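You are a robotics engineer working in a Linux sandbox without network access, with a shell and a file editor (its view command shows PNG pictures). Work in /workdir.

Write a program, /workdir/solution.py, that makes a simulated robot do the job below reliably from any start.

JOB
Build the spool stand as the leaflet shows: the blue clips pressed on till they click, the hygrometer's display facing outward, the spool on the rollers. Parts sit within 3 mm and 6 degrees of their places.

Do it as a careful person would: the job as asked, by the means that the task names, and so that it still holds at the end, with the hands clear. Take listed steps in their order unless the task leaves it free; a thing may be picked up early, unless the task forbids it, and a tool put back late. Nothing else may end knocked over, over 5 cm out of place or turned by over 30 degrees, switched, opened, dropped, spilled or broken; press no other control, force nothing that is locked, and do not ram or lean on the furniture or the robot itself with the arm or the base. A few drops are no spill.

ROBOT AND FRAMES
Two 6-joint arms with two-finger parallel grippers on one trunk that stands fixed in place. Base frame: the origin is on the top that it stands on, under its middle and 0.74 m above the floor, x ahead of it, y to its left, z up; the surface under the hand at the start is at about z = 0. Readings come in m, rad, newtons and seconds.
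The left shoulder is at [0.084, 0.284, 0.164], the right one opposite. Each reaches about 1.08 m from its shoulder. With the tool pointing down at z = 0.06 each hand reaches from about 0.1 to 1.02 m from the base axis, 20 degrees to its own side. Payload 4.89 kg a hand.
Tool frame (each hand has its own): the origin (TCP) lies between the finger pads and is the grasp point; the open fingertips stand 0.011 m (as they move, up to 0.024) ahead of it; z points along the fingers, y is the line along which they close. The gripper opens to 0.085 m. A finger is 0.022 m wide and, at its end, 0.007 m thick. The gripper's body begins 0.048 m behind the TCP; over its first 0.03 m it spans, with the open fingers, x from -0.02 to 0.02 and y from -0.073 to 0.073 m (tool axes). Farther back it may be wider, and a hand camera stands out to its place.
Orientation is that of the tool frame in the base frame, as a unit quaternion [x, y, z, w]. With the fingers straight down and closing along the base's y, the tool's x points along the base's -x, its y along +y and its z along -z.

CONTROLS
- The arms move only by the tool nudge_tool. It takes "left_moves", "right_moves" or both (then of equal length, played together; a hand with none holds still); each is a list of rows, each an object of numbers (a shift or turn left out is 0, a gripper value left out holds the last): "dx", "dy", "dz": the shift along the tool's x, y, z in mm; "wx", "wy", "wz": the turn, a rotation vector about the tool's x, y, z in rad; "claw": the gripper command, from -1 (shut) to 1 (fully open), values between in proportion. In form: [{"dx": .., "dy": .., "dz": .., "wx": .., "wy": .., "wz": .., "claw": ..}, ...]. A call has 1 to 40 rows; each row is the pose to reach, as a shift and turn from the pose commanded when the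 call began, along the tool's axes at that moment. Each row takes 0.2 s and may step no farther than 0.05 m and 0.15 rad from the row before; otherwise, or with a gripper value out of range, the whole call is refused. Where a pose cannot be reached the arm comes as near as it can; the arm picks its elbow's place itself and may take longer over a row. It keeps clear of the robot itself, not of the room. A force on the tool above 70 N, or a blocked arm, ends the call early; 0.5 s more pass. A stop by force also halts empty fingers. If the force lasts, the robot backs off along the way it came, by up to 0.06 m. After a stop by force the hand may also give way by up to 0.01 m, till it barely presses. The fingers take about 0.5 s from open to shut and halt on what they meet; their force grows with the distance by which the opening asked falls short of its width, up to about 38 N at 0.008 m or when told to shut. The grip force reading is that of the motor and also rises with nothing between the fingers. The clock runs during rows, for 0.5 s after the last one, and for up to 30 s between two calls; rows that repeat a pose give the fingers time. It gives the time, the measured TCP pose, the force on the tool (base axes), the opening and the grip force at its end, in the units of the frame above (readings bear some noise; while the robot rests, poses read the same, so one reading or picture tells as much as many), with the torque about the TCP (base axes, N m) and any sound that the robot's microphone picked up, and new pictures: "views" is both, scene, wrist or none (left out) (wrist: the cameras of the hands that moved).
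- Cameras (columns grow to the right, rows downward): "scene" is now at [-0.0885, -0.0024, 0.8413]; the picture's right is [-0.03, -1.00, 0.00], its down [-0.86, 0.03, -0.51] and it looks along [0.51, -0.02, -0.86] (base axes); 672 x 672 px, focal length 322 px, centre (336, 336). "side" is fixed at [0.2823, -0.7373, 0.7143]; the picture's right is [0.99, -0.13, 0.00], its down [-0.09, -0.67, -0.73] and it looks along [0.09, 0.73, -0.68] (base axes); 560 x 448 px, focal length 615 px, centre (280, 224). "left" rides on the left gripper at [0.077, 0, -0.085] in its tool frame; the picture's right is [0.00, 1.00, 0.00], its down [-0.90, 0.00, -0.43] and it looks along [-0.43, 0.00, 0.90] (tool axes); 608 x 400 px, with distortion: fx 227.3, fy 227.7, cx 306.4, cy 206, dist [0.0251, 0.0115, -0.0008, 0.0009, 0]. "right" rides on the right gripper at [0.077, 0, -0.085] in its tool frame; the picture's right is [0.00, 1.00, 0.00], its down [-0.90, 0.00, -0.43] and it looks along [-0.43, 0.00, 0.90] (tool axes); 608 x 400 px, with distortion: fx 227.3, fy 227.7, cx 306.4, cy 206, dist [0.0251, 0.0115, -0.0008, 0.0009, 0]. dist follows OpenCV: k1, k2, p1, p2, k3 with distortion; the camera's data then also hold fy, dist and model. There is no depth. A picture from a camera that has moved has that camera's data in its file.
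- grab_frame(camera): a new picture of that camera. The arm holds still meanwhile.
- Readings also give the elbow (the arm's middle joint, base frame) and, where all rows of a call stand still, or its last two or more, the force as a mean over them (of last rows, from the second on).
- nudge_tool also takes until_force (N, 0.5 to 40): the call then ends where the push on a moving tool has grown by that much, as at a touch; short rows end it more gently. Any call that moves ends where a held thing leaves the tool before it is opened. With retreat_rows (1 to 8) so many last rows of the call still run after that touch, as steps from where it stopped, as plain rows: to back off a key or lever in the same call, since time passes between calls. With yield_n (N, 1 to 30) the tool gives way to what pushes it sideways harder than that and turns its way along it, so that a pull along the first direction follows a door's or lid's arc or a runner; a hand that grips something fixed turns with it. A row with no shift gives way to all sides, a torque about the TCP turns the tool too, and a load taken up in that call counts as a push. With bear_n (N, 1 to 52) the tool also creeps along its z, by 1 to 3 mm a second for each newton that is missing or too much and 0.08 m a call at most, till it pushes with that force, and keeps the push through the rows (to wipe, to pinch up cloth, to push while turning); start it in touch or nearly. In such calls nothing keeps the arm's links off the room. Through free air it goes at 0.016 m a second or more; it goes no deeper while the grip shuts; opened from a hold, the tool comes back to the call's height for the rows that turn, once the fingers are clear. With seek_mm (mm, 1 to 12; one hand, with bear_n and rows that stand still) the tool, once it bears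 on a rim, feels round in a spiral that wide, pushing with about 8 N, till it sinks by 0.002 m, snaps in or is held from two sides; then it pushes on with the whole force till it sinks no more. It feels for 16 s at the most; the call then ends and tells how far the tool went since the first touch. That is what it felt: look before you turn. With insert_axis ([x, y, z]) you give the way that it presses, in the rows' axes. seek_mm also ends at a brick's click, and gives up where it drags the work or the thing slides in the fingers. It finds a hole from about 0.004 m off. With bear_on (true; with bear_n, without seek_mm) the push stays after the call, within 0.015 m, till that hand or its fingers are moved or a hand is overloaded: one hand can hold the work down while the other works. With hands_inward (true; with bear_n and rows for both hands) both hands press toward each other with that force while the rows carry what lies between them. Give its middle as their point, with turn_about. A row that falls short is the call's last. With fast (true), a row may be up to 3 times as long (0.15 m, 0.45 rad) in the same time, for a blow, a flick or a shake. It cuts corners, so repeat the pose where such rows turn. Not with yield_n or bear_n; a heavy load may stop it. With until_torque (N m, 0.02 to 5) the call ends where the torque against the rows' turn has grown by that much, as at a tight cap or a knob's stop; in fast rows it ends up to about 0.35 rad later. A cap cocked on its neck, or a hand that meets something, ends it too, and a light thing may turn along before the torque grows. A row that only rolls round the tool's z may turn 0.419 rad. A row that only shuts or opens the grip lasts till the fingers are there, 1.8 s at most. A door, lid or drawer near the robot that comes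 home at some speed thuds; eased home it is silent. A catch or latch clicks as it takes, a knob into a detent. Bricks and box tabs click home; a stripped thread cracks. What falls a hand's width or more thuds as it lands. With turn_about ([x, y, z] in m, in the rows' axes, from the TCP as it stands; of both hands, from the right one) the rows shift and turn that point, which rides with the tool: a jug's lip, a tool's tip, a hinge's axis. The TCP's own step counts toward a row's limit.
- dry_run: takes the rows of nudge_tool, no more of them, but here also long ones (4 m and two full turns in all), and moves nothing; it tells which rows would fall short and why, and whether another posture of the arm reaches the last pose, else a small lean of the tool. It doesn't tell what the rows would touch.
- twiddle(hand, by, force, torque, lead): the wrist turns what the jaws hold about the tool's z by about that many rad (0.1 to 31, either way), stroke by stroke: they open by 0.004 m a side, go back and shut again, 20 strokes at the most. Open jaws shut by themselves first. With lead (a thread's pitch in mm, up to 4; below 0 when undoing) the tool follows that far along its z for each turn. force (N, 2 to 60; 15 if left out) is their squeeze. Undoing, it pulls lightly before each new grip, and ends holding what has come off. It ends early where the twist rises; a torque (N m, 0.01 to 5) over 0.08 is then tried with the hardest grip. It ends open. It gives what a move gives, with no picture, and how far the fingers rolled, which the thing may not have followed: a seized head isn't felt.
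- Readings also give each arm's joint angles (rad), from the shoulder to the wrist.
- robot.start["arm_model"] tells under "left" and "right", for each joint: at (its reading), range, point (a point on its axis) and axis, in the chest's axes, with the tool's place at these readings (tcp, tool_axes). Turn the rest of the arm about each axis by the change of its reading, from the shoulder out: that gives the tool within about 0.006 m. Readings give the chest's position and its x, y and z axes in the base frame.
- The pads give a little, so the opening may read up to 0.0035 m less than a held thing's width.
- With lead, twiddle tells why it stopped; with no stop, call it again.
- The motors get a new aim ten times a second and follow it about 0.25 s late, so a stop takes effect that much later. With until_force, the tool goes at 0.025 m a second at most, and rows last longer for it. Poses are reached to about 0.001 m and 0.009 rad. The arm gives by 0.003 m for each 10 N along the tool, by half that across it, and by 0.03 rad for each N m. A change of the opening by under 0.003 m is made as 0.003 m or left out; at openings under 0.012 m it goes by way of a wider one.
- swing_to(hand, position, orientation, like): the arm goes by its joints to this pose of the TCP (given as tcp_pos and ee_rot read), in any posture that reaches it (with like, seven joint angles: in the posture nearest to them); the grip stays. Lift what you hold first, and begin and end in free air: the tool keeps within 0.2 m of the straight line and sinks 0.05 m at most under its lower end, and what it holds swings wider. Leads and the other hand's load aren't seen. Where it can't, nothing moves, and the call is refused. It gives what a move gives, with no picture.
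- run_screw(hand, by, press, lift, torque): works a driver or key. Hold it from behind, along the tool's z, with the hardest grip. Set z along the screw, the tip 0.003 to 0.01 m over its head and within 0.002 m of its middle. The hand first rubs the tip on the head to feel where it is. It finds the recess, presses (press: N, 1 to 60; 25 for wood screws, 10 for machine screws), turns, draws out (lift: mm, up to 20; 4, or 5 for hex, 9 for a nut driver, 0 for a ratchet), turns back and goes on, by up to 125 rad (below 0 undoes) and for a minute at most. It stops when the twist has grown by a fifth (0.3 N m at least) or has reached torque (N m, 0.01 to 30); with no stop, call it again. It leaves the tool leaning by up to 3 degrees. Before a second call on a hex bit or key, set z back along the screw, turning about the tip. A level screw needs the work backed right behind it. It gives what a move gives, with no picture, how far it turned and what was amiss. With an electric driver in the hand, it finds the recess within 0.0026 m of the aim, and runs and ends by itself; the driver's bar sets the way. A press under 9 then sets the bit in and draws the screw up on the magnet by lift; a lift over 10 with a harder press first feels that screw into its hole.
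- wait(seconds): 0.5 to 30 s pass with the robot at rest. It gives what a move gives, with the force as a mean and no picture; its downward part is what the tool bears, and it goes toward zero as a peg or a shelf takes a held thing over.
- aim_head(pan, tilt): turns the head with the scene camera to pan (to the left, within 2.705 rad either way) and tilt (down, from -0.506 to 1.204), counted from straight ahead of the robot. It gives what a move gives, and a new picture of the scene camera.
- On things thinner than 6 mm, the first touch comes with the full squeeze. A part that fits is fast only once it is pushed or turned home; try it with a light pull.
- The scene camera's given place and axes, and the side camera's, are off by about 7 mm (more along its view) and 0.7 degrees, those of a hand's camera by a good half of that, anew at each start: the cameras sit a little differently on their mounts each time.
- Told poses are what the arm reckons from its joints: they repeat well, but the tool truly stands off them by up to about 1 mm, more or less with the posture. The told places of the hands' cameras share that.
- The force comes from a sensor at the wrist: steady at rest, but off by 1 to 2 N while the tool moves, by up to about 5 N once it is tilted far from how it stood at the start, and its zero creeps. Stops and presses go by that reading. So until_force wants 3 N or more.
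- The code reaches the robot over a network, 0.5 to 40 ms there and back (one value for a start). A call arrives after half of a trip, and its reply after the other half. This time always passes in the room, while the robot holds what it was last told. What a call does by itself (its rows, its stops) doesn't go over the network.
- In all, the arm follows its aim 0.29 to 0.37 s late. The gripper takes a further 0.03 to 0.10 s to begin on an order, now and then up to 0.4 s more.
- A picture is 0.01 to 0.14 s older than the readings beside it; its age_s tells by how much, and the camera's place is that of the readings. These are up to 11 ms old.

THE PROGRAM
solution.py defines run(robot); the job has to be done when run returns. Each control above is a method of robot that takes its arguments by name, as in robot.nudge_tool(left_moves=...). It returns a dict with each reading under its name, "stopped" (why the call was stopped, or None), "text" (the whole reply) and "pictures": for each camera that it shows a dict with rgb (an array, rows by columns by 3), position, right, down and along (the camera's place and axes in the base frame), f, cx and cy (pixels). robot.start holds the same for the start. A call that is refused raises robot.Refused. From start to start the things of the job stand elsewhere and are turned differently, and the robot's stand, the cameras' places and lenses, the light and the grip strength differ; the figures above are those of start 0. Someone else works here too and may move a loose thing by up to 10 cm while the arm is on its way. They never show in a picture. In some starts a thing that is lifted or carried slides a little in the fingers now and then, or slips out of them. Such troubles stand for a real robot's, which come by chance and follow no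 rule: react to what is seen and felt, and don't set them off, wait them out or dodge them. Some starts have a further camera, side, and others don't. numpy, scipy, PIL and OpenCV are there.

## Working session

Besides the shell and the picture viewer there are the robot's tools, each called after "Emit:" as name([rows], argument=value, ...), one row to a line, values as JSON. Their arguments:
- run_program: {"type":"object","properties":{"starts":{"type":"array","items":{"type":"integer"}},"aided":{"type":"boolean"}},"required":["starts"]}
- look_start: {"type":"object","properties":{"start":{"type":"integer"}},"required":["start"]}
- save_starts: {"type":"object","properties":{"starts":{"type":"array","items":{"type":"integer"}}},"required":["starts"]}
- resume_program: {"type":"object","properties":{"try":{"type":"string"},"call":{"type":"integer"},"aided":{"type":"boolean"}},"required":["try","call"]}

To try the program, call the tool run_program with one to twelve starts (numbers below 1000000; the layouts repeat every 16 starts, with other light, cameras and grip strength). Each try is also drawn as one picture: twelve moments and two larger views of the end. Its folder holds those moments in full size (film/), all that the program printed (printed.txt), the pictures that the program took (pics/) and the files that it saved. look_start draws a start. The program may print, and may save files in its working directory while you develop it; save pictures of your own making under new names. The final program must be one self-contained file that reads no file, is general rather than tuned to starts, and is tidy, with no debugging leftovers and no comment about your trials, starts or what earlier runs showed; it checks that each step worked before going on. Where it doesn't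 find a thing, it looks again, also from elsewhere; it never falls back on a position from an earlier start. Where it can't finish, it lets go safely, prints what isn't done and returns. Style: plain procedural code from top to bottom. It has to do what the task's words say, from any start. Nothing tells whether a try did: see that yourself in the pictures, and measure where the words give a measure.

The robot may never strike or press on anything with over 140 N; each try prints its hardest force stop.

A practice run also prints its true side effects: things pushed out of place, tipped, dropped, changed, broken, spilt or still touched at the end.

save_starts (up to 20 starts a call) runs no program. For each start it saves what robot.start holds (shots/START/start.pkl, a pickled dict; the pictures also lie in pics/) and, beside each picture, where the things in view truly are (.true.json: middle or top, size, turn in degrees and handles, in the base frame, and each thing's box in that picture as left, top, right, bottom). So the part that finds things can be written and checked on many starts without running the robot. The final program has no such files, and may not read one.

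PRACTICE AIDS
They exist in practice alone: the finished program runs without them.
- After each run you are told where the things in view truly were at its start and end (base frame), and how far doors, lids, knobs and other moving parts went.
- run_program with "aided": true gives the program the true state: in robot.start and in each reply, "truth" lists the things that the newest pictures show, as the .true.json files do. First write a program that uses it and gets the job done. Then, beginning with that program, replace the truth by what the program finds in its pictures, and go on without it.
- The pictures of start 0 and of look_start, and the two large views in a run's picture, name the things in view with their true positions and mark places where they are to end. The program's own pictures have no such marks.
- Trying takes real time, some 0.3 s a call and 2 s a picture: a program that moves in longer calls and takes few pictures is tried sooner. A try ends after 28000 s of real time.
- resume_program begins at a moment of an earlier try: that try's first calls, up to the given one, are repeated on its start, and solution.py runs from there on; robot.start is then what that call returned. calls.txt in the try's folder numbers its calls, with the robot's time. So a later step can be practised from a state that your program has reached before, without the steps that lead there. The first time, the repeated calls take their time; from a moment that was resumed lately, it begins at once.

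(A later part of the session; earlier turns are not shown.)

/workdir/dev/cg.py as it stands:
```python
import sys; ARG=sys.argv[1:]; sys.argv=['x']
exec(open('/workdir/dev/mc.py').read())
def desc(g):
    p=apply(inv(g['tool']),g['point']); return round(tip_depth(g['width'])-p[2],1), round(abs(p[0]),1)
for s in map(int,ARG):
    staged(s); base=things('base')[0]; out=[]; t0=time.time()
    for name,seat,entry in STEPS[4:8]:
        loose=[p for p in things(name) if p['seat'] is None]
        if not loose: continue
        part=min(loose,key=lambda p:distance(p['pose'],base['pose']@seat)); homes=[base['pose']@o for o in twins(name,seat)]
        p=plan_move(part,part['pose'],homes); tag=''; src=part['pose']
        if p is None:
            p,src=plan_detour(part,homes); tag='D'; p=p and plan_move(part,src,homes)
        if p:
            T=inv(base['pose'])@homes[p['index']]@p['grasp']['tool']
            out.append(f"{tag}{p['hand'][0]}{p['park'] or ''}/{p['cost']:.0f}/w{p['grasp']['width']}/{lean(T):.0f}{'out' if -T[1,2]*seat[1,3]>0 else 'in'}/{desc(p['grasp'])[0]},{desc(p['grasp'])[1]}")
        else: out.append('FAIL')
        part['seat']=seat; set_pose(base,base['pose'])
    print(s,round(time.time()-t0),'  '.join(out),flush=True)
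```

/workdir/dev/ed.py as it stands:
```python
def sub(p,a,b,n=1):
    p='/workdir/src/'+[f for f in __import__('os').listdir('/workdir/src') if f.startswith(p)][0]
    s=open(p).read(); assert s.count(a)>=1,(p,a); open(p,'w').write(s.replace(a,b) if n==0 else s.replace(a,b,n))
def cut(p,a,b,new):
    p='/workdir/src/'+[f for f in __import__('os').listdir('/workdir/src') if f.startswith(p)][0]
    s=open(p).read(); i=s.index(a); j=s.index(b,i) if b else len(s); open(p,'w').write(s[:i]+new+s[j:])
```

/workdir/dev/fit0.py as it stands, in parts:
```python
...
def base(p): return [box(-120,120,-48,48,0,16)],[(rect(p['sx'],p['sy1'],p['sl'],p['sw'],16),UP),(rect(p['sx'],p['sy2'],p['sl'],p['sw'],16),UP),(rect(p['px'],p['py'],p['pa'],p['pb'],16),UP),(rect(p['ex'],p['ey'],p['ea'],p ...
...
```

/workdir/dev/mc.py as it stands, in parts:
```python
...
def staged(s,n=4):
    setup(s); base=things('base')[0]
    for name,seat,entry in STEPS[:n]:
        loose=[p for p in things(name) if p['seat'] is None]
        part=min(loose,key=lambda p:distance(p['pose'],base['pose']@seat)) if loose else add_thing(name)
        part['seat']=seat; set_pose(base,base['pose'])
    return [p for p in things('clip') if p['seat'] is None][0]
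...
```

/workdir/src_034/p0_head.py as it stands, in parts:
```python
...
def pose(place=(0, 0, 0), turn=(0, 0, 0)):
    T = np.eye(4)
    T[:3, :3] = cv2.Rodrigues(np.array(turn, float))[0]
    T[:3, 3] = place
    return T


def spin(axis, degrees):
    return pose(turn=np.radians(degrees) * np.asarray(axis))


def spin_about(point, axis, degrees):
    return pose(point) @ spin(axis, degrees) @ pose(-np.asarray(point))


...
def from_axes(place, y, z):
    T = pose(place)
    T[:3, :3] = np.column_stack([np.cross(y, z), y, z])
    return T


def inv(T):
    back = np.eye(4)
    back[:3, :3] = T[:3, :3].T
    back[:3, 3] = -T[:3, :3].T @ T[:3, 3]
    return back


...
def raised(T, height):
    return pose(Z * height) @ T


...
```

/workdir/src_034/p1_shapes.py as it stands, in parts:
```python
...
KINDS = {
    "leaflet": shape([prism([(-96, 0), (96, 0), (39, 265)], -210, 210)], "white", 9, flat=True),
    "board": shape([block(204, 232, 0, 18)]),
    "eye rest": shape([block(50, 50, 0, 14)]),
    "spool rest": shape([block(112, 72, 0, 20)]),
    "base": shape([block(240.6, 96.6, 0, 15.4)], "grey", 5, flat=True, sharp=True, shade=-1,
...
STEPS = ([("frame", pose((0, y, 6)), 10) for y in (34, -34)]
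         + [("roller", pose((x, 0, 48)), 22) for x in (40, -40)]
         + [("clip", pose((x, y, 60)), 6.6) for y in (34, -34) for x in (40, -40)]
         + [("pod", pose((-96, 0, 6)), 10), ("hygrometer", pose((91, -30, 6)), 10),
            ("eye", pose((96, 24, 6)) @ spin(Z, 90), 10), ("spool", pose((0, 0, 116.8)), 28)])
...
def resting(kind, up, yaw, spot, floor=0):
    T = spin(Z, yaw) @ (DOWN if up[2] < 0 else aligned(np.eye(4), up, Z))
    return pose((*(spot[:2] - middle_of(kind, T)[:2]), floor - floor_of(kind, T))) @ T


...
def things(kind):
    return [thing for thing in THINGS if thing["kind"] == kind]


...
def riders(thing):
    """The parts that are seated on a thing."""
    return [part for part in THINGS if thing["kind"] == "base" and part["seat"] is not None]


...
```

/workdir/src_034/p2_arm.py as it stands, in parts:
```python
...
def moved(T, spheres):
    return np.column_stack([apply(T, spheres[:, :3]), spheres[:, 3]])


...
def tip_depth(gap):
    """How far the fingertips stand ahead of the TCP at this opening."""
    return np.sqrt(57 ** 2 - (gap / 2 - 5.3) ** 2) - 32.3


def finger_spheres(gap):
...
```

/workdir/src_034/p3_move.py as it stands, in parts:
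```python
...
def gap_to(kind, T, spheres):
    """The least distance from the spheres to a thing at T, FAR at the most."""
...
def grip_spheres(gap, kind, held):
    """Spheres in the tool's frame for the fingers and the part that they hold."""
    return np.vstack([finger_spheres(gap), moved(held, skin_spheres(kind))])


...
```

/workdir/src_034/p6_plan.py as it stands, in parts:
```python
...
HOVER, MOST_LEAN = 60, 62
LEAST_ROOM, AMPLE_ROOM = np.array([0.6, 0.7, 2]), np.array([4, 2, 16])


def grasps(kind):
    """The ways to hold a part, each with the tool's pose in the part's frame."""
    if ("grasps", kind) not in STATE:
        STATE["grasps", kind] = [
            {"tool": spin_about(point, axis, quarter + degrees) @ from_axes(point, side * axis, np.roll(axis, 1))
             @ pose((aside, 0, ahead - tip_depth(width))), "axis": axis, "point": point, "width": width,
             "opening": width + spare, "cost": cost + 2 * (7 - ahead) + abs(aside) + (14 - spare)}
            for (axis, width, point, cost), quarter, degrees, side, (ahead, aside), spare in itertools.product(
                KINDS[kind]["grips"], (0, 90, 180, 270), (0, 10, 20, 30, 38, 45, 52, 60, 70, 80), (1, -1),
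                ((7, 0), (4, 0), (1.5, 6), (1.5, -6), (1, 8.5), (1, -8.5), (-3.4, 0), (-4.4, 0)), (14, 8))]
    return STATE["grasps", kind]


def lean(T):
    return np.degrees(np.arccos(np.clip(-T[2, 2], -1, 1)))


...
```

```bash
cd /workdir && cat src/p4_vision.py; cat /tmp/res40.py | head -50; cat dev/mkres.py
```

```text
# ---------------------------------------------------------------- pictures

def view_of(hand, picture):
    """A hand camera's picture without distortion, with its colours as compared with the wood of the table."""
    lens = np.array([[picture["f"], 0, picture["cx"]], [0, picture["fy"], picture["cy"]], [0, 0, 1]])
    height, width = picture["rgb"].shape[:2]
    across, down = cv2.initUndistortRectifyMap(lens, np.array(picture["dist"], float), None, lens, (width, height), cv2.CV_32FC1)
    rgb = cv2.remap(picture["rgb"].astype(np.float32), across, down, cv2.INTER_CUBIC).clip(0, 255)
    turn = Rotation.from_matrix(np.column_stack([picture["right"], picture["down"], picture["along"]])).as_rotvec()
    view = {"hand": hand, "told": pose(1000 * np.array(picture["position"]), turn),
            "focal": lens.diagonal()[:2], "centre": lens[:2, 2], "rgb": cv2.GaussianBlur(rgb, (0, 0), 0.5),
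            "free": (across > 1) & (down > 1) & (across < width - 2) & (down < height - 2)}
    view["free"] &= ~finger_mask(view)
    arms = arm_spheres(hand, STATE["joints", hand])[:3] + arm_spheres(OTHER[hand], STATE["joints", OTHER[hand]])
    view["robot"] = np.vstack([POLE] + arms)[::2] + [0, 0, 0, 8]
    view["loads"] = [(part, part["pose"]) for part in loads()]
    red, green, blue = np.log(cv2.GaussianBlur(rgb, (0, 0), 0.8) + 4).transpose(2, 0, 1)
    tones = np.dstack([red - green, blue - green, (red + green + blue) / 3])
    if ("wood", hand) not in STATE:
        table = pixels(view, np.mgrid[100:500:8, -500:500:8, 0:1].reshape(3, -1).T)
        STATE["wood", hand] = np.median(sample(tones, table[sample(scene_mask(view), table) > 0.99]), axis=0)
    view["tones"] = tones - STATE["wood", hand].astype(np.float32)
    return view


def camera(view):
    return pose(STATE["offset", view["hand"]]) @ view["told"] @ STATE["mount", view["hand"]]


def pixels(view, points):
    local = apply(inv(camera(view)), points)
    return local[..., :2] / np.maximum(local[..., 2:], 1) * view["focal"] + view["centre"]


def sample(image, spots):
    """The image's values at these pixels, zero outside it."""
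    flat = np.clip(spots.reshape(-1, 2), -9, 9999).astype(np.float32)
    padded = np.pad(flat, ((0, 256 - len(flat) % 256), (0, 0))).reshape(-1, 256, 2)
    values = cv2.remap(np.asarray(image, np.float32), padded, None, cv2.INTER_LINEAR)
    return values.reshape(-1, *image.shape[2:])[:len(flat)].reshape(spots.shape[:-1] + image.shape[2:])


def in_sight(view, spots):
    return sample(view["free"], spots) > 0.99


def outline_mask(view, clouds, grow):
    """The pixels that the convex hulls of these point clouds cover."""
    mask = np.zeros(view["free"].shape, np.uint8)
    for cloud in clouds:
        ahead = apply(inv(camera(view)), cloud)[:, 2]
        if ahead.max() > 20:
            a, b = cloud[ahead > 10, None], cloud[None, ahead <= 10]
            share = (ahead[ahead > 10, None] - 10) / (ahead[ahead > 10, None] - ahead[None, ahead <= 10])
            seen = np.vstack([a[:, 0], (a + share[..., None] * (b - a)).reshape(-1, 3)])
            cv2.fillConvexPoly(mask, cv2.convexHull(pixels(view, seen).round().astype(np.int32)), 1)
    return cv2.dilate(mask, np.ones((2 * grow + 1,) * 2, np.uint8)) > 0


def thing_mask(view, thing, grow):
    return outline_mask(view, [apply(thing["pose"], piece["corners"]) for piece in KINDS[thing["kind"]]["pieces"]], grow)


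def finger_mask(view):
    """The pixels that show the hand's own fingers."""
    hand = view["hand"]
    half, tip = STATE["gap", hand] / 2, tip_depth(STATE["gap", hand])
    boxes = [[((-38, 38), (-45, 45), (-100, -70))], [((-20, 20), (-20, 20), (-100, -50))],
             [((-11, 11), (half, half + 7), (tip - 38, tip))],
             [((-8, 8), (half, half + 11), (tip - 8, tip - 7)), ((-14, 14), (half + 2, half + 33), (tip - 50, tip - 44))],
             [((-20, 20), (half + 1, half + 32), (tip - 56, tip - 46)), ((-20, 20), (6, 72), (-90, -70))]]
    clouds = [np.array([corner for box in group for corner in itertools.product(*box)]) for group in boxes]
    clouds = [apply(STATE["tool", hand], cloud * [1, s, 1]) for cloud in clouds for s in (1, -1)]
    return outline_mask(view, clouds, 2 if ("calibrated", hand) in STATE else 7)


def scene_mask(view):
    """The pixels that show neither the robot nor what it holds."""
    if "scene" not in view:
        ball = unit(np.array([way for way in itertools.product((-1, 0, 1), repeat=3) if any(way)]))
        clouds = [sphere[:3] + ball * sphere[3] for sphere in view["robot"]]
        clouds += [apply(T, KINDS[part["kind"]]["corners"]) for part, T in view["loads"]]
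        view["scene"] = view["free"] & ~outline_mask(view, clouds, 5)
    return view["scene"]


def colour_map(view, colour):
    """How well each pixel has this colour, from 0 to 1."""
    if colour not in view:
        red, blue, light = view["tones"].transpose(2, 0, 1)
        pale = np.minimum(0.3 * blue - 0.45 * red - 0.075, 0.3 - 0.5 * np.hypot(red + 0.15, blue - 0.27))
        margin = {"blue": np.minimum(blue - 0.5, -0.3 - red) * 2,
                  "orange": np.minimum(red - 0.33, 0.1 - blue) * 3,
                  "green": np.minimum(-0.22 - red, -0.5 * red - 0.15 - blue) * 3,
                  "yellow": np.minimum(-0.38 - blue, 0.3 - abs(red)) * 3,
                  "black": np.minimum(-0.62 - light, 2 * pale + 0.2) * 2,
                  "display": np.minimum((light + 0.62) * 4, (-0.04 - red) * 10),
                  "grey": np.minimum(pale * 8, light + 1.2),
                  "white": np.minimum(pale * 8 + np.clip(light, 0, 1), (light + 0.45) * 2),
                  "spool": np.maximum(np.minimum(pale * 8, (light + 0.45) * 2), np.minimum(blue - 0.5, red + 0.15) * 3)}[colour]
        view[colour] = np.clip(margin + 0.5, 0, 1)
    return view[colour]


def hidden(eye, points, kind, T):
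    """Which of the points a thing at T hides from the eye."""
    eye, rays = apply(inv(T), eye), apply(inv(T), points) - apply(inv(T), eye)
    lengths = np.linalg.norm(rays, axis=1)
    to_middle = KINDS[kind]["middle"] - eye
    near = np.flatnonzero(np.linalg.norm(np.cross(rays, to_middle), axis=1) < KINDS[kind]["radius"] * lengths)
    result = np.zeros(len(points), bool)
    for piece in KINDS[kind]["pieces"] if len(near) else ():
        slope = rays[near] @ piece["planes"][:, :3].T + 1e-9
        meets = -(depth_in(piece, eye) + 0.05) / slope
        enters, leaves = np.where(slope < 0, meets, 0).max(1), np.where(slope > 0, meets, 9).min(1)
        result[near] |= (enters < leaves) & (enters < 1 - 0.4 / lengths[near])
    return result


def visible(view, thing, T, points):
    """Which of these points of a thing at T the picture shows."""
    eye = camera(view)[:3, 3]
    rays, centres = points - eye, view["robot"][:, :3] - eye
    along = np.clip(unit(rays) @ centres.T, 0, np.linalg.norm(rays, axis=1)[:, None])
    misses = np.sum(centres ** 2, 1) - 2 * along * (unit(rays) @ centres.T) + along ** 2 > view["robot"][:, 3] ** 2
    shown = in_sight(view, pixels(view, points)) & misses.all(1)
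    solids = [(other, other["pose"]) for other in blockers(thing)] + [(part, T @ part["seat"]) for part in riders(thing)]
    for solid, U in [(thing, T)] + solids + [load for load in view["loads"] if load[0] is not thing]:
        shown[shown] = ~hidden(eye, points[shown], solid["kind"], U)
    return shown


def blockers(thing):
    return [other for other in others(thing, *loads(), *riders(thing)) if other["kind"] != "leaflet"]


def face_pixels(view, thing, T, rows, facing=0.25):
    """The pixels of those of a thing's face samples that the picture shows, and not too much aslant."""
    points, normals = apply(T, rows[:, 0]), rows[:, 1] @ T[:3, :3].T
    points = points[np.sum(unit(camera(view)[:3, 3] - points) * normals, 1) > facing]
    return pixels(view, points[visible(view, thing, T, points)])


# ---------------------------------------------------------------- fitting shapes to pictures

def find_edges(view, thing, T, reach):
    """Looks across each edge of a thing at T for the edge in the picture.

    Gives the edges' points, their normals in the picture, how far off they were found, the weight of
    each find and whether it belongs to the outline. A long reach goes by the thing's colour alone.
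    """
    kind = KINDS[thing["kind"]]
    point, way, first, second = (kind["edges"] @ T[:3, :3].T).transpose(1, 0, 2)
    point = point + T[:3, 3]
    sight = camera(view)[:3, 3] - point
    a, b, bend = np.sum(sight * first, 1) > 0, np.sum(sight * second, 1) > 0, np.sum(first * second, 1)
    outline = (a != b) | (a & (bend > 0.9999))
    use = a != b if reach > 3 else outline | (a & b & (bend < 0.8))
    use[use] = visible(view, thing, T, point[use])
    point, spot = point[use], pixels(view, point[use])
    along = unit(pixels(view, point + 0.1 * way[use]) - spot)
    normal = along[:, ::-1] * [1, -1]
    outward = pixels(view, point + 0.1 * (first + second)[use]) - spot
    normal *= np.where(np.sum(normal * outward, 1) < 0, -1, 1)[:, None]
    offsets = np.arange(-reach - 1, reach + 1.01, 0.25)
    image = 60 * colour_map(view, kind["colour"])[..., None].repeat(3, 2) if reach > 3 else view["rgb"]
    lines = spot[:, None] + offsets[:, None] * normal[:, None]
    profile = np.mean([sample(image, lines + side * along[:, None]) for side in (-1, 0, 1)], axis=0)
    change = profile[:, :-4] - profile[:, 4:]
    slope = np.maximum(change[..., 0], 0) if reach > 3 else np.linalg.norm(change, axis=2)
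    slope *= in_sight(view, lines[:, 2:-2])
    left, here, right, offsets = slope[:, :-2], slope[:, 1:-1], slope[:, 2:], offsets[3:-3]
    peaks = here * ((here >= left) & (here >= right) & (left > 0) & (right > 0))
    best = np.arange(len(point)), np.argmax(peaks * np.exp(-0.5 * (offsets / reach) ** 2), axis=1)
    shift = offsets[best[1]] + 0.125 * np.clip((left - right)[best] / np.minimum((left - 2 * here + right)[best], -1e-6), -1, 1)
    return point, normal, shift, np.clip((peaks[best] - 4) / 14, 0, 1), outline[use]


def edge_equations(view, thing, T, reach, pivot):
    """Each edge's offset in pixels, its weight, and its change with the thing's pose and the hand's calibration."""
    point, normal, shift, weight, _ = find_edges(view, thing, T, reach)
    C = camera(view)
    local = apply(inv(C), point)
    normal = normal * view["focal"]
    pull = np.column_stack([normal, -np.sum(normal * local[:, :2], 1) / local[:, 2]]) / local[:, 2:]
    world = pull @ C[:3, :3].T
    axes = pivot[:3, :3]
    slopes = np.hstack([world @ axes, np.cross(point - pivot[:3, 3], world) @ axes, -pull, -np.cross(local, pull), -world])
    return shift, weight, slopes


def refine(thing, T, views, freedom, reaches=(3, 2, 1.5), axes=np.eye(3), calibrate=False):
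    """Moves T till the thing's edges lie on those of the pictures.

    freedom is how far it may be off along and about the axes, in mm and degrees. With calibrate, the
    mount of the views' camera and the offset of its hand's readings are fitted too.
    """
    spread = np.array([*freedom, *([4, 4, 5, 0.6, 0.6, 0.6, 1.5, 1.5, 0.15] if calibrate else [1e-5] * 9)], float)
    spread[[3, 4, 5, 9, 10, 11]] *= np.pi / 180
    total = np.zeros(15)
    for reach in reaches:
        pivot = pose(middle_of(thing["kind"], T))
        pivot[:3, :3] = axes
        shift, weight, slopes = map(np.concatenate, zip(*[edge_equations(view, thing, T, reach, pivot) for view in views]))
        step, slopes = np.zeros(15), slopes * spread
        for scale in (1, 0.5, 0.3, 0.25, 0.25):
            trust = weight / (1 + ((shift - slopes @ step) / (scale * reach)) ** 2) * (0.3 if reach <= 3 else 0.1)
            step = np.linalg.solve(slopes.T @ (slopes * trust[:, None]) + np.eye(15), slopes.T @ (trust * shift) - total)
        total += step
        step = step * spread
        T = pivot @ pose(step[:3], step[3:6]) @ inv(pivot) @ T
        if calibrate:
            hand = views[0]["hand"]
            STATE["mount", hand] = STATE["mount", hand] @ pose(step[6:9], step[9:12])
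            STATE["offset", hand] = STATE["offset", hand] + step[12:]
    return T


def agreement(thing, T, views, upright=0):
    """How well the pictures bear out a thing at T, from 0 to 1, by its colour and by its outline.

    upright is the extra weight of edges that tell how high in the picture the thing is.
    """
    kind = KINDS[thing["kind"]]
    colours, found, wanted = [], 0, 3
    facing = 0.5 if kind["colour"] == "black" else 0.25  # Seen aslant, black faces mirror their surroundings.
    for view in views:
        colours += list(sample(colour_map(view, kind["colour"]), face_pixels(view, thing, T, kind["faces"], facing)))
        calibrated = ("calibrated", view["hand"]) in STATE
        point, normal, shift, weight, outline = find_edges(view, thing, T, 3 if calibrated else 8)
        slack = np.hypot(1, 0.85 * view["focal"][0] / np.linalg.norm(point - camera(view)[:3, 3], axis=1)) if calibrated else 6
        share = outline * (1 + upright * normal[:, 1] ** 2)
        found, wanted = found + share @ (np.minimum(2 * weight, 1) * np.exp(-(shift / slack) ** 2)), wanted + share.sum()
    return min(1, sum(colours) / (len(colours) + 3) / 0.7) * found / wanted


def panel_votes(thing, T, view):
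    """For each visible point of the panels of a thing at T, from -1 to 1, whether it looks like a panel."""
    kind = KINDS[thing["kind"]]
    patches = face_pixels(view, thing, T, kind["patches"], 0.3)
    if kind.get("display"):
        return 2 * sample(colour_map(view, "display"), patches) - 1
    red = kind["shade"] * np.log(view["rgb"][..., 0] + 4)
    body = sample(red, face_pixels(view, thing, T, kind["faces"]))
    return np.clip((sample(red, patches) - np.percentile(body, 35)) / 0.3 - 1, -1, 1) if len(body) > 10 else np.zeros(0)


def right_way_round(thing, T, views):
    """Of the poses that share T's outline, the one whose panels lie where the pictures show them."""
    kind = KINDS[thing["kind"]]
    if not len(kind["patches"]):
        return T
    choices = [T] + [T @ spin_about(kind["middle"], axis, 180) for axis in (Z, Y, X)]
    choices = [U for U in choices if thing["fell"] or U[2, 2] > -0.5]
    return max(choices, key=lambda U: sum(panel_votes(thing, U, view).sum() for view in views) + 6 * (U is T))


def levelled(thing, T, views, reaches):
    """Fits the pose of a thing that lies flat, on the table or on something else."""
    name = thing["kind"]
    T = aligned(T, up_of(T), Z, KINDS[name]["middle"])
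    on_table = floor_of(name, T) < 2.5
    T = raised(T, -floor_of(name, T)) if on_table else T
    return refine(thing, T, views, (8, 8, 0.05 if on_table else 3, 0.01, 0.01, 10), reaches)


def settle(thing, T, views):
    """Fits a rough pose to the pictures. Gives the poses that may be right, each with its likelihood."""
    name = thing["kind"]
    if KINDS[name].get("flat"):
        T = refine(thing, T, views, (15, 15, 0.01, 0.01, 0.01, 15), (8, 5, 3, 2, 1.5))
        return [(refine(thing, right_way_round(thing, T, views), views, (5, 5, 0.01, 0.01, 0.01, 5)), 1)]
    U = top_up(name, refine(thing, T, views, (15, 15, 8, 10, 10, 15), (8, 5, 3, 2)))
    U = top_up(name, refine(thing, U, views, (5, 5, 5, 8, 8, 8), (3, 2)))
    poses = [(levelled(thing, U, views, (3, 2, 1.5)), 1), (levelled(thing, T, views, (3, 3, 3, 2, 1.5)), 0.97)]
    if U[2, :3] @ up_of(U) < np.cos(np.radians(3 + 130 / KINDS[name]["radius"])):
        outline = moved(U, skin_spheres(name))
        poses += [(U, 0.9)] if any(gap_to(other["kind"], other["pose"], outline) < 2 for other in others(thing)) else []
    return [(right_way_round(thing, U, views), likelihood) for U, likelihood in poses]


def evidence(view, thing):
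    """For each pixel, 1 where it speaks for the thing, -1 where against, and 0 where it cannot tell."""
    colour = KINDS[thing["kind"]]["colour"]
    votes = (2 * colour_map(view, colour) - 1) * scene_mask(view)
    if colour == "black":
        votes[(votes < 0) & ((view["tones"][..., 2] < -0.3) | (colour_map(view, "display") > 0.9))] *= 0.3
    pale = ("white", "grey", "black", "spool")
    for other in others(thing, *loads()):
        kind = KINDS[other["kind"]]
        alike = kind["colour"] == colour or other["kind"] in ("leaflet", "spool") or (kind["colour"] in pale and colour in pale)
        if kind["colour"] and (other["kind"], colour) not in (("base", "black"), ("base", "white")):
            votes[thing_mask(view, other, 2) & (alike | (votes < 0) & (other["kind"] != "base"))] = 0
    return votes


def occupancy(views, votes, points):
    """How much the pictures together speak for each point being filled by the thing."""
    total, count = 0, 0.7
    for view, image in zip(views, votes):
        values = sample(image, pixels(view, points))
        total, count = total + values, count + abs(values)
    return total / count


def rough_poses(thing, views, votes, spot, ups, floors):
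    """For each up and floor, the few resting poses near a spot that fill the thing's colour best."""
    name = thing["kind"]
    kind, grain = KINDS[name], KINDS[name]["grain"]
    point, _, first, second = kind["edges"][np.sum(kind["edges"][:, 2] * kind["edges"][:, 3], 1) < 0.8].transpose(1, 0, 2)
    chosen = np.linspace(0, len(point) - 1, 90).astype(int)
    inner, outer = (point - 0.6 * grain * (first + second))[chosen], (point + 1.2 * grain * (first + second))[chosen]
    half = int(kind["radius"] / grain) + 15
    top = max(floors) + max(abs(up) @ (kind["high"] - kind["low"]) for up in ups)
    cells = np.mgrid[-half:half + 1, -half:half + 1, -5:int(top / grain) + 5].transpose(1, 2, 3, 0)
    origin = np.array([spot[0], spot[1], 0])
    volume = occupancy(views, votes, origin + grain * cells).ravel()
    strides = np.array([cells.shape[1] * cells.shape[2], cells.shape[2], 1])
    shifts = np.array(list(itertools.product(range(-12, 13), range(-12, 13), [0])))
    starts = ((shifts - cells[0, 0, 0]) @ strides)[:, None]
    ranked = []
    for up, floor in itertools.product(ups, floors):
        found, best = [], []
        for yaw in range(0, 360, 10 if kind["radius"] < 50 else 6):
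            T = resting(name, up, yaw, np.zeros(2), floor)
            score = [volume[starts + (apply(T, cloud) / grain).round().astype(int) @ strides].mean(1) for cloud in (inner, outer)]
            score = score[0] - 0.6 * score[1]
            found.append((score.max(), pose(origin + grain * shifts[score.argmax()]) @ T))
        for score, T in sorted(found, key=lambda entry: -entry[0]):
            if (len(best) < 3 and all(unlike(name, T, U) > 2.5 * grain for _, U in best)
                    and all(unlike(name, T, U) > grain for _, U in ranked)):
                best.append((score, T))
        ranked += best
    most = max(score for score, _ in ranked)
    return [T for score, T in ranked if score >= most - 0.45]


def unlike(kind, A, B):
    """How far the outlines of a thing at A and at B lie apart."""
    a, b = apply(A, KINDS[kind]["corners"]), apply(B, KINDS[kind]["corners"])
    return np.linalg.norm(a[:, None] - b, axis=2).min(1).max()


def possible(thing, T):
    """1 if a thing at T would be clear of the table, the robot's feet and the other things, else 0.4."""
    solid = np.vstack([[*middle_of(thing["kind"], T), 5], moved(T, skin_spheres(thing["kind"]))])
    feet = np.vstack([POLE] + [arm_spheres(hand, STATE["joints", hand])[0] for hand in HANDS])
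    clear = all(gap_to(other["kind"], other["pose"], solid) > -3.4
                for other in others(thing, *riders(thing)) if KINDS[other["kind"]]["colour"])
    return 1 if clear and floor_of(thing["kind"], T) > -4 and sphere_gap(solid[:1], feet) > 0 else 0.4


def best_pose(thing, views, guesses):
    """Settles each guess and gives the best pose with its agreement."""
    fits = [(U, likelihood * possible(thing, U) * agreement(thing, U, views))
            for T in guesses for U, likelihood in settle(thing, T, views)]
    return max(fits, key=lambda fit: fit[1])


def likely_spots(thing, views, votes, heights):
    """The middles of the patches over the table where the pictures agree on the thing's colour, best first."""
    grain = max(3, KINDS[thing["kind"]]["grain"])
    cells = np.mgrid[-60:WALL:grain, -650:650:grain, 0:1].transpose(1, 2, 3, 0)[:, :, 0]
    heat = np.max([cv2.GaussianBlur(occupancy(views, votes, cells + Z * height), (0, 0), 0.8) for height in heights], axis=0)
    count, labels = cv2.connectedComponents((heat > 0.15).astype(np.uint8))
    patches = sorted((labels == i for i in range(1, count)), key=lambda patch: -(heat[patch] ** 3).sum())
    return [np.average(cells[patch], axis=0, weights=heat[patch]) for patch in patches[:5]]


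def floors_at(thing, spot):
    """The heights at which a thing near the spot may rest: on the table, in a slot or on another thing."""
    column = beads(np.append(spot[:2], 0), np.append(spot[:2], 80), KINDS[thing["kind"]]["radius"] / 2)
    under = [other for other in blockers(thing) if gap_to(other["kind"], other["pose"], column) < 0]
    tops = [apply(other["pose"], KINDS[other["kind"]]["corners"])[:, 2].max() for other in under]
    return {0, *[2 * round(top / 2) for top in tops], *[KINDS[thing["kind"]].get("stands", 6) for _ in under]}


def detect(thing, views, as_laid_out=False):
    """Searches the pictures for the thing, in any resting pose or as laid out. Gives the best pose with its agreement."""
    kind = KINDS[thing["kind"]]
    as_laid_out = as_laid_out or kind.get("flat")
    ups, floors = (kind["ups"][:1], [kind.get("stands", 0)]) if as_laid_out else (kind["ups"], [0, 18, 60])
    votes = [evidence(view, thing) for view in views]
    heights = {floor + abs(up) @ (kind["high"] - kind["low"]) / 2 for up in ups for floor in floors}
    found = []
    for spot in likely_spots(thing, views, votes, heights) if views else ():
        showing = [i for i, view in enumerate(views) if in_sight(view, pixels(view, spot))]
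        showing = sorted(showing, key=lambda i: np.linalg.norm(camera(views[i])[:3, 3] - spot))[:5]
        if len(showing) > 1 and all(score < SURE_FIT for _, score in found):
            near, near_votes = [views[i] for i in showing], [votes[i] for i in showing]
            guesses = rough_poses(thing, near, near_votes, spot, ups, floors if as_laid_out else floors_at(thing, spot))
            found.append(best_pose(thing, near, guesses))
    return max(found, key=lambda entry: entry[1], default=(None, 0))




# ======== dev: go on from the end of an earlier try
_ra = read_arms
def read_arms(start):
    _ra({**STATE['robot'].wait(seconds=0.5), 'arm_model': {'left': {'point': [[0.06, 0.42, 0.0], [0.0514, 0.2823, 0.0], [0.0514, 0.2823, 0.0], [0.181, 0.4054, 0.4073], [0.5697, 0.381, 0.3633], [0.5618, 0.2543, 0.3633], [0.6616, 0.248, 0.2633]], 'range': [[-2.96706, 2.96706], [-1.65806, 1.95477], [0.0, 0.0], [0.03491, 2.86234], [-1.15192, 4.76475], [-2.96706, 2.96706], [-3.05433, 3.05433]]}, 'right': {'point': [[0.06, -0.42, 0.0], [0.0644, -0.2821, 0.0], [0.0644, -0.2821, 0.0], [0.1114, -0.4147, 0.4219], [0.5031, -0.4273, 0.413], [0.5071, -0.3004, 0.413], [0.6071, -0.3036, 0.313]], 'range': [[-2.96706, 2.96706], [-1.65806, 1.95477], [0.0, 0.0], [0.03491, 2.86234], [-1.15192, 4.76475], [-2.96706, 2.96706], [-3.05433, 3.05433]]}}})
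def survey():
    views = overview("left", 0) + overview("right", 0)
    find_all([add_thing(kind) for kind in ("leaflet", "spool")], views)
    base = add_thing('base', resting('base', Z, -147, np.array([361, -82.])))
    for name, seat, _ in STEPS[:5]: add_thing(name)['seat'] = seat
    set_pose(base, base['pose'])
    add_thing('board', resting('board', Z, -91, np.array([336, 214.])))
    add_thing('spool rest', resting('spool rest', Z, -79, np.array([445, -313.])))
    add_thing('eye rest', resting('eye rest', Z, -69, np.array([234, -460.])))
    for h in ('right', 'left'): assert calibrate(h, base)
    for thing in things("leaflet") + things("spool"): set_pose(thing, best_pose(thing, views, [thing["pose"]])[0])
    find_all([add_thing(k) for k in ('pod', 'hygrometer', 'eye')], views)
    for x, y, a in ((523, -274, -116), (139, 142, 117), (282, 368, -111)): add_thing('clip', resting('clip', Y, a, np.array([x, y * 1.])))
# usage: mkres.py RUNDIR CALL BODY.py  -> solution.py that goes on from that picture call
import sys,pickle,base64,subprocess,zlib
exec(open('/workdir/dev/rp.py').read())
L=load_log(sys.argv[1]); i=int(sys.argv[2]); reset(); restore(L,pics(L)[0]); restore(L,i)
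for t in THINGS: t['seat']=None if t['seat'] is None else [k for k,x in enumerate(STEPS) if x[1] is t['seat']][0]; t['tried']=[]
blob=base64.b64encode(zlib.compress(pickle.dumps(({k:v for k,v in STATE.items() if k[0] in('mount','offset','load','calibrated','wood','foot','range')},THINGS)))).decode()
open('/tmp/res.py','w').write(f'''
import base64,zlib
def _run(robot):
    st,th=pickle.loads(zlib.decompress(base64.b64decode("{blob}")))
    STATE.clear(); STATE.update(st); THINGS[:]=th; STATE['robot']=robot
    for t in THINGS: t['seat']=None if t['seat'] is None else STEPS[t['seat']][1]
    note(robot.wait(seconds=0.5))
    for h in HANDS: STATE['aim',h]=STATE['tool',h]
    body()
'''+open(sys.argv[3]).read())
subprocess.run(['/workdir/mk.sh','dev/wrap.py','/tmp/res.py'])
```

```bash
cd /workdir && cat > dev/cg2.py <<'EOF'
import sys; ARG=sys.argv[1:]; sys.argv=['x']
exec(open('/workdir/dev/mc.py').read())
# geometry only: which (degrees, ahead, aside) clear the table at the source and the frame at the seat
staged(0); base=things('base')[0]; part=[p for p in things('clip') if p['seat'] is None][0]
seat=base['pose']@STEPS[4][1]; stand=[base]+riders(base)
axis,width,point,_=KINDS['clip']['grips'][0]
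for way,flip in (('a',0),('b',180)):
  home=raised(seat@spin(Z,flip),1.2); src=resting('clip',Y,0,np.zeros(2))
  for deg in range(-70,71,5):
    rows=[]
    for aside in np.arange(-10,10.1,1):
        best=None
        for ahead in np.arange(7,-6,-0.25):
            tool=spin_about(point,axis,180+deg)@from_axes(point,axis,np.roll(axis,1)*0+Z)@pose((aside,0,ahead-tip_depth(width)))
            if lean(src@tool)>66 or lean(home@tool)>66: break
            a=moved(src@tool,finger_spheres(width)); b=moved(home@tool,finger_spheres(width))
            if (a[:,2]-a[:,3]).min()>0.7 and min(gap_to(o['kind'],o['pose'],b) for o in stand)>0.6: best=ahead; break
        rows.append('  .  ' if best is None else f'{best:5.1f}')
    if any(r!='  .  ' for r in rows): print(way,deg,round(lean(src@tool)),round(lean(home@tool)),'out' if -(inv(base['pose'])@home@tool)[1,2]>0 else 'in ',' '.join(rows))
EOF
time python3 dev/cg2.py
```

```text
a -65 25 65 out  -4.2  -3.8  -3.2  -2.8  -2.2  -2.0  -1.5  -1.2  -1.2  -0.8  -0.2  -1.2  -1.0  -0.5  -1.0  -1.2  -0.8  -0.2  -1.2  -1.0  -0.5
a -60 30 60 out   .    -5.8  -5.2  -4.5  -4.0  -3.5  -2.8  -2.2  -1.8  -1.0  -0.5  -0.5  -0.2   0.2  -0.2  -0.5   0.0   0.5  -0.5  -0.2   0.2
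a -55 35 55 out   .     .     .     .    -5.8  -5.0  -4.2  -3.5  -3.0  -2.2  -1.5  -0.8   0.0   0.5   0.5   0.2   1.0   1.2   0.2   0.5   1.2
a -50 40 50 out   .     .     .     .     .     .     .    -5.0  -4.2  -3.5  -2.5  -1.8  -1.0   0.0   0.8   1.0   1.8   1.8   0.8   1.2   2.2
a -45 45 45 out   .     .     .     .     .     .     .     .    -5.8  -4.8  -3.8  -2.8  -1.8  -0.8   0.2   1.2   2.2   2.0   1.5   2.2   2.8
a -40 50 40 out   .     .     .     .     .     .     .     .     .     .    -5.2  -4.0  -2.8  -1.5  -0.5   0.8   2.0   2.5   2.2   3.2   3.0
a -35 55 35 out   .     .     .     .     .     .     .     .     .     .     .    -5.5  -4.0  -2.5  -1.0   0.2   1.8   3.0   3.0   4.0   3.2
a -30 60 30 out   .     .     .     .     .     .     .     .     .     .     .     .    -5.5  -3.8  -2.0  -0.2   1.5   3.2   4.2   4.2   3.8
a -25 65 25 out   .     .     .     .     .     .     .     .     .     .     .     .     .    -5.0  -3.0  -0.8   1.2   3.5   5.0   4.5   4.2
b -65 25 65 in   -4.2  -3.8  -3.2  -2.8  -2.2  -2.0  -1.5  -1.2  -1.2  -0.8  -0.2  -1.2  -1.0  -0.5  -1.0  -2.8  -3.0  -2.5  -2.0  -3.2  -2.8
b -60 30 60 in    .    -5.8  -5.2  -4.5  -4.0  -3.5  -2.8  -2.2  -1.8  -1.0  -0.5  -0.5  -0.2   0.2  -0.2  -1.0  -1.5  -1.0  -0.5  -1.8  -1.2
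b -55 35 55 in    .     .     .     .    -5.8  -5.0  -4.2  -3.5  -3.0  -2.2  -1.5  -0.8   0.0   0.5   0.5   0.2  -0.2   0.5   0.2  -0.2   0.0
b -50 40 50 in    .     .     .     .     .     .     .    -5.0  -4.2  -3.5  -2.5  -1.8  -1.0   0.0   0.8   1.0   1.2   1.8   0.8   1.2   1.8
b -45 45 45 in    .     .     .     .     .     .     .     .    -5.8  -4.8  -3.8  -2.8  -1.8  -0.8   0.2   1.2   2.2   2.0   1.5   2.2   2.8
b -40 50 40 in    .     .     .     .     .     .     .     .     .     .    -5.2  -4.0  -2.8  -1.5  -0.5   0.8   2.0   2.5   2.2   3.2   3.0
b -35 55 35 in    .     .     .     .     .     .     .     .     .     .     .    -5.5  -4.0  -2.5  -1.0   0.2   1.8   3.0   3.0   4.0   3.2
b -30 60 30 in    .     .     .     .     .     .     .     .     .     .     .     .    -5.5  -3.8  -2.0  -0.2   1.5   3.2   4.2   4.2   3.8
b -25 65 25 in    .     .     .     .     .     .     .     .     .     .     .     .     .    -5.0  -3.0  -0.8   1.2   3.5   5.0   4.5   4.2
real	0m5.059s
user	0m4.855s
sys	0m0.111s
```

```bash
cd /workdir && for d in runs/0{1[5-9],2[0-6],3[0-9]}_*; do [ -f $d/printed.txt ] && grep -q -E "left the fingers|slid in" $d/printed.txt && echo "$d: $(grep -E 'left the fingers|slid in' $d/printed.txt | sed 's/Trying again: the //; s/ the fingers//' | tr '\n' ';') $(tail -1 $d/printed.txt | cut -c1-40)"; done; ls -d runs/0{1[5-9],2[0-6],3[0-9]}_* | wc -l; grep -h "felt" runs/0*/dev.txt | awk '$3!="0"{print $3}' | tr '\n' ' '
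```

```text
runs/017_start0: clip left; Left: ['clip', 'clip', 'clip', 'pod', 'h
runs/018_start3: clip has slid in;clip has slid in; Left: []
runs/020_start6: clip left; The spool stand is built.
runs/020_start8: clip left;clip left; The spool stand is built.
runs/020_start9: clip left;clip left; The spool stand is built.
runs/023_start16: frame left;clip has slid in;clip left; The spool stand is built.
runs/023_start18: clip has slid in; The spool stand is built.
runs/026_start30: roller left;clip left;clip has slid in;clip has slid in; The spool stand is built.
runs/026_start32: clip has slid in;clip has slid in; The spool stand is built.
runs/026_start61: clip left; The spool stand is built.
runs/031_start35: clip has slid in; The spool stand is built.
runs/031_start40: clip left; Not done: clip, clip, clip, pod, hygrome
runs/033_start40: hygrometer left;hygrometer left; The spool stand is built.
runs/034_start43: clip has slid in;clip has slid in;clip left; The spool stand is built.
runs/034_start46: clip left; The spool stand is built.
runs/034_start47: clip left;clip left; The spool stand is built.
runs/034_start48: frame left; Not done: frame, roller, roller, clip, c
runs/034_start50: clip left;clip has slid in;clip left; Not done: clip, clip, pod, hygrometer, e
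runs/034_start52: clip has slid in; The spool stand is built.
runs/034_start56: clip has slid in;clip left; The spool stand is built.
67
12.3 5.7 2.2 5.0 4.3 6.9 1.7 2.2 # notes (dev only)
```

```bash
cd /workdir && python3 - <<'EOF'
exec(open('/workdir/dev/ed.py').read())
sub('p6','''"cost": cost + 2 * (7 - ahead) + abs(aside) + (14 - spare)}''','''"cost": cost + (7 - ahead) ** 2 / 3 + abs(aside) + (14 - spare)}''')
sub('p6','''                ((7, 0), (4, 0), (1.5, 6), (1.5, -6), (1, 8.5), (1, -8.5), (-3.4, 0), (-4.4, 0)), (14, 8))]''','''                PAD_PLACES, (14, 8))]''')
sub('p6','''np.array([4, 2, 16])
''','''np.array([4, 2, 16])
# How far the fingertips reach past the point that the pads cover, and how far their middle lies beside it.
PAD_PLACES = ((7, 0), (4, 0), (2.5, 7), (2.5, -7), (1.5, 6), (1.5, -6), (0.5, 4), (0.5, -4), (-0.8, 0), (-4, 0))
''')
EOF
(python3 dev/cg.py 0 1 2 3 4 5 6 7 > /tmp/a.txt &  python3 dev/cg.py 8 9 10 11 12 13 14 15 > /tmp/b.txt; wait); cat /tmp/a.txt /tmp/b.txt
```

```text
0 5 l/68/w22/45out/1.5,6.0  l/68/w22/45out/1.5,6.0  l/73/w22/45in/1.5,6.0  l/68/w22/45in/1.5,6.0
1 6 l/78/w22/60in/-0.8,0.0  r/68/w22/45out/1.5,6.0  r/68/w22/45out/1.5,6.0  l/71/w22/52out/1.5,6.0
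2 6 l/78/w22/60in/-0.8,0.0  l/69/w22/45in/1.5,6.0  r/78/w22/60out/-0.8,0.0  r1/78/w22/45out/1.5,6.0
3 6 l/69/w22/45out/1.5,6.0  l/70/w22/52out/1.5,6.0  l/68/w22/45in/1.5,6.0  r/68/w22/45in/1.5,6.0
4 38 r/81/w22/60in/-0.8,0.0  l/68/w22/45in/1.5,6.0  l/68/w22/45out/1.5,6.0  Dl/68/w22/45out/1.5,6.0
5 26 Dl/78/w22/60in/-0.8,0.0  l/68/w22/45in/1.5,6.0  Dr/68/w22/45in/1.5,6.0  Dr/68/w22/45in/1.5,6.0
6 13 Dr1/76/w22/45out/1.5,6.0  l/68/w22/45out/1.5,6.0  r/68/w22/45out/1.5,6.0  l/68/w22/45out/1.5,6.0
7 11 l/68/w22/45in/1.5,6.0  Dr/68/w22/45in/1.5,6.0  l/68/w22/45out/1.5,6.0  r/68/w22/45out/1.5,6.0
8 20 l/78/w22/45in/1.5,6.0  Dl/68/w22/45in/1.5,6.0  l/68/w22/45out/1.5,6.0  Dr/68/w22/45in/1.5,6.0
9 11 r/68/w22/38out/2.5,7.0  Dl/68/w22/45in/1.5,6.0  r/68/w22/45in/1.5,6.0  r/68/w22/45in/1.5,6.0
10 6 r/68/w22/45in/1.5,6.0  l/68/w22/45in/1.5,6.0  l/68/w22/45out/1.5,6.0  l/78/w22/60out/-0.8,0.0
11 10 l/68/w22/45out/1.5,6.0  l/71/w22/52out/1.5,6.0  r/81/w22/60in/-0.8,0.0  Dr/75/w22/52in/0.5,4.0
12 17 r/69/w22/45in/1.5,6.0  l/69/w22/45in/1.5,6.0  l/68/w22/38out/2.5,7.0  Dr/70/w22/52out/1.5,6.0
13 36 Dr/68/w22/45out/1.5,6.0  r/72/w22/52out/1.5,6.0  Dl/68/w22/45in/1.5,6.0  l/70/w22/30in/2.5,7.0
14 21 Dl/68/w22/45in/1.5,6.0  l/68/w22/45in/1.5,6.0  l/70/w22/52out/1.5,6.0  Dr/68/w22/38out/2.5,7.0
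15 32 r/72/w22/45out/1.5,6.0  r/68/w22/45out/1.5,6.0  l/68/w22/45out/1.5,6.0  Dl/70/w22/45out/1.5,6.0
```

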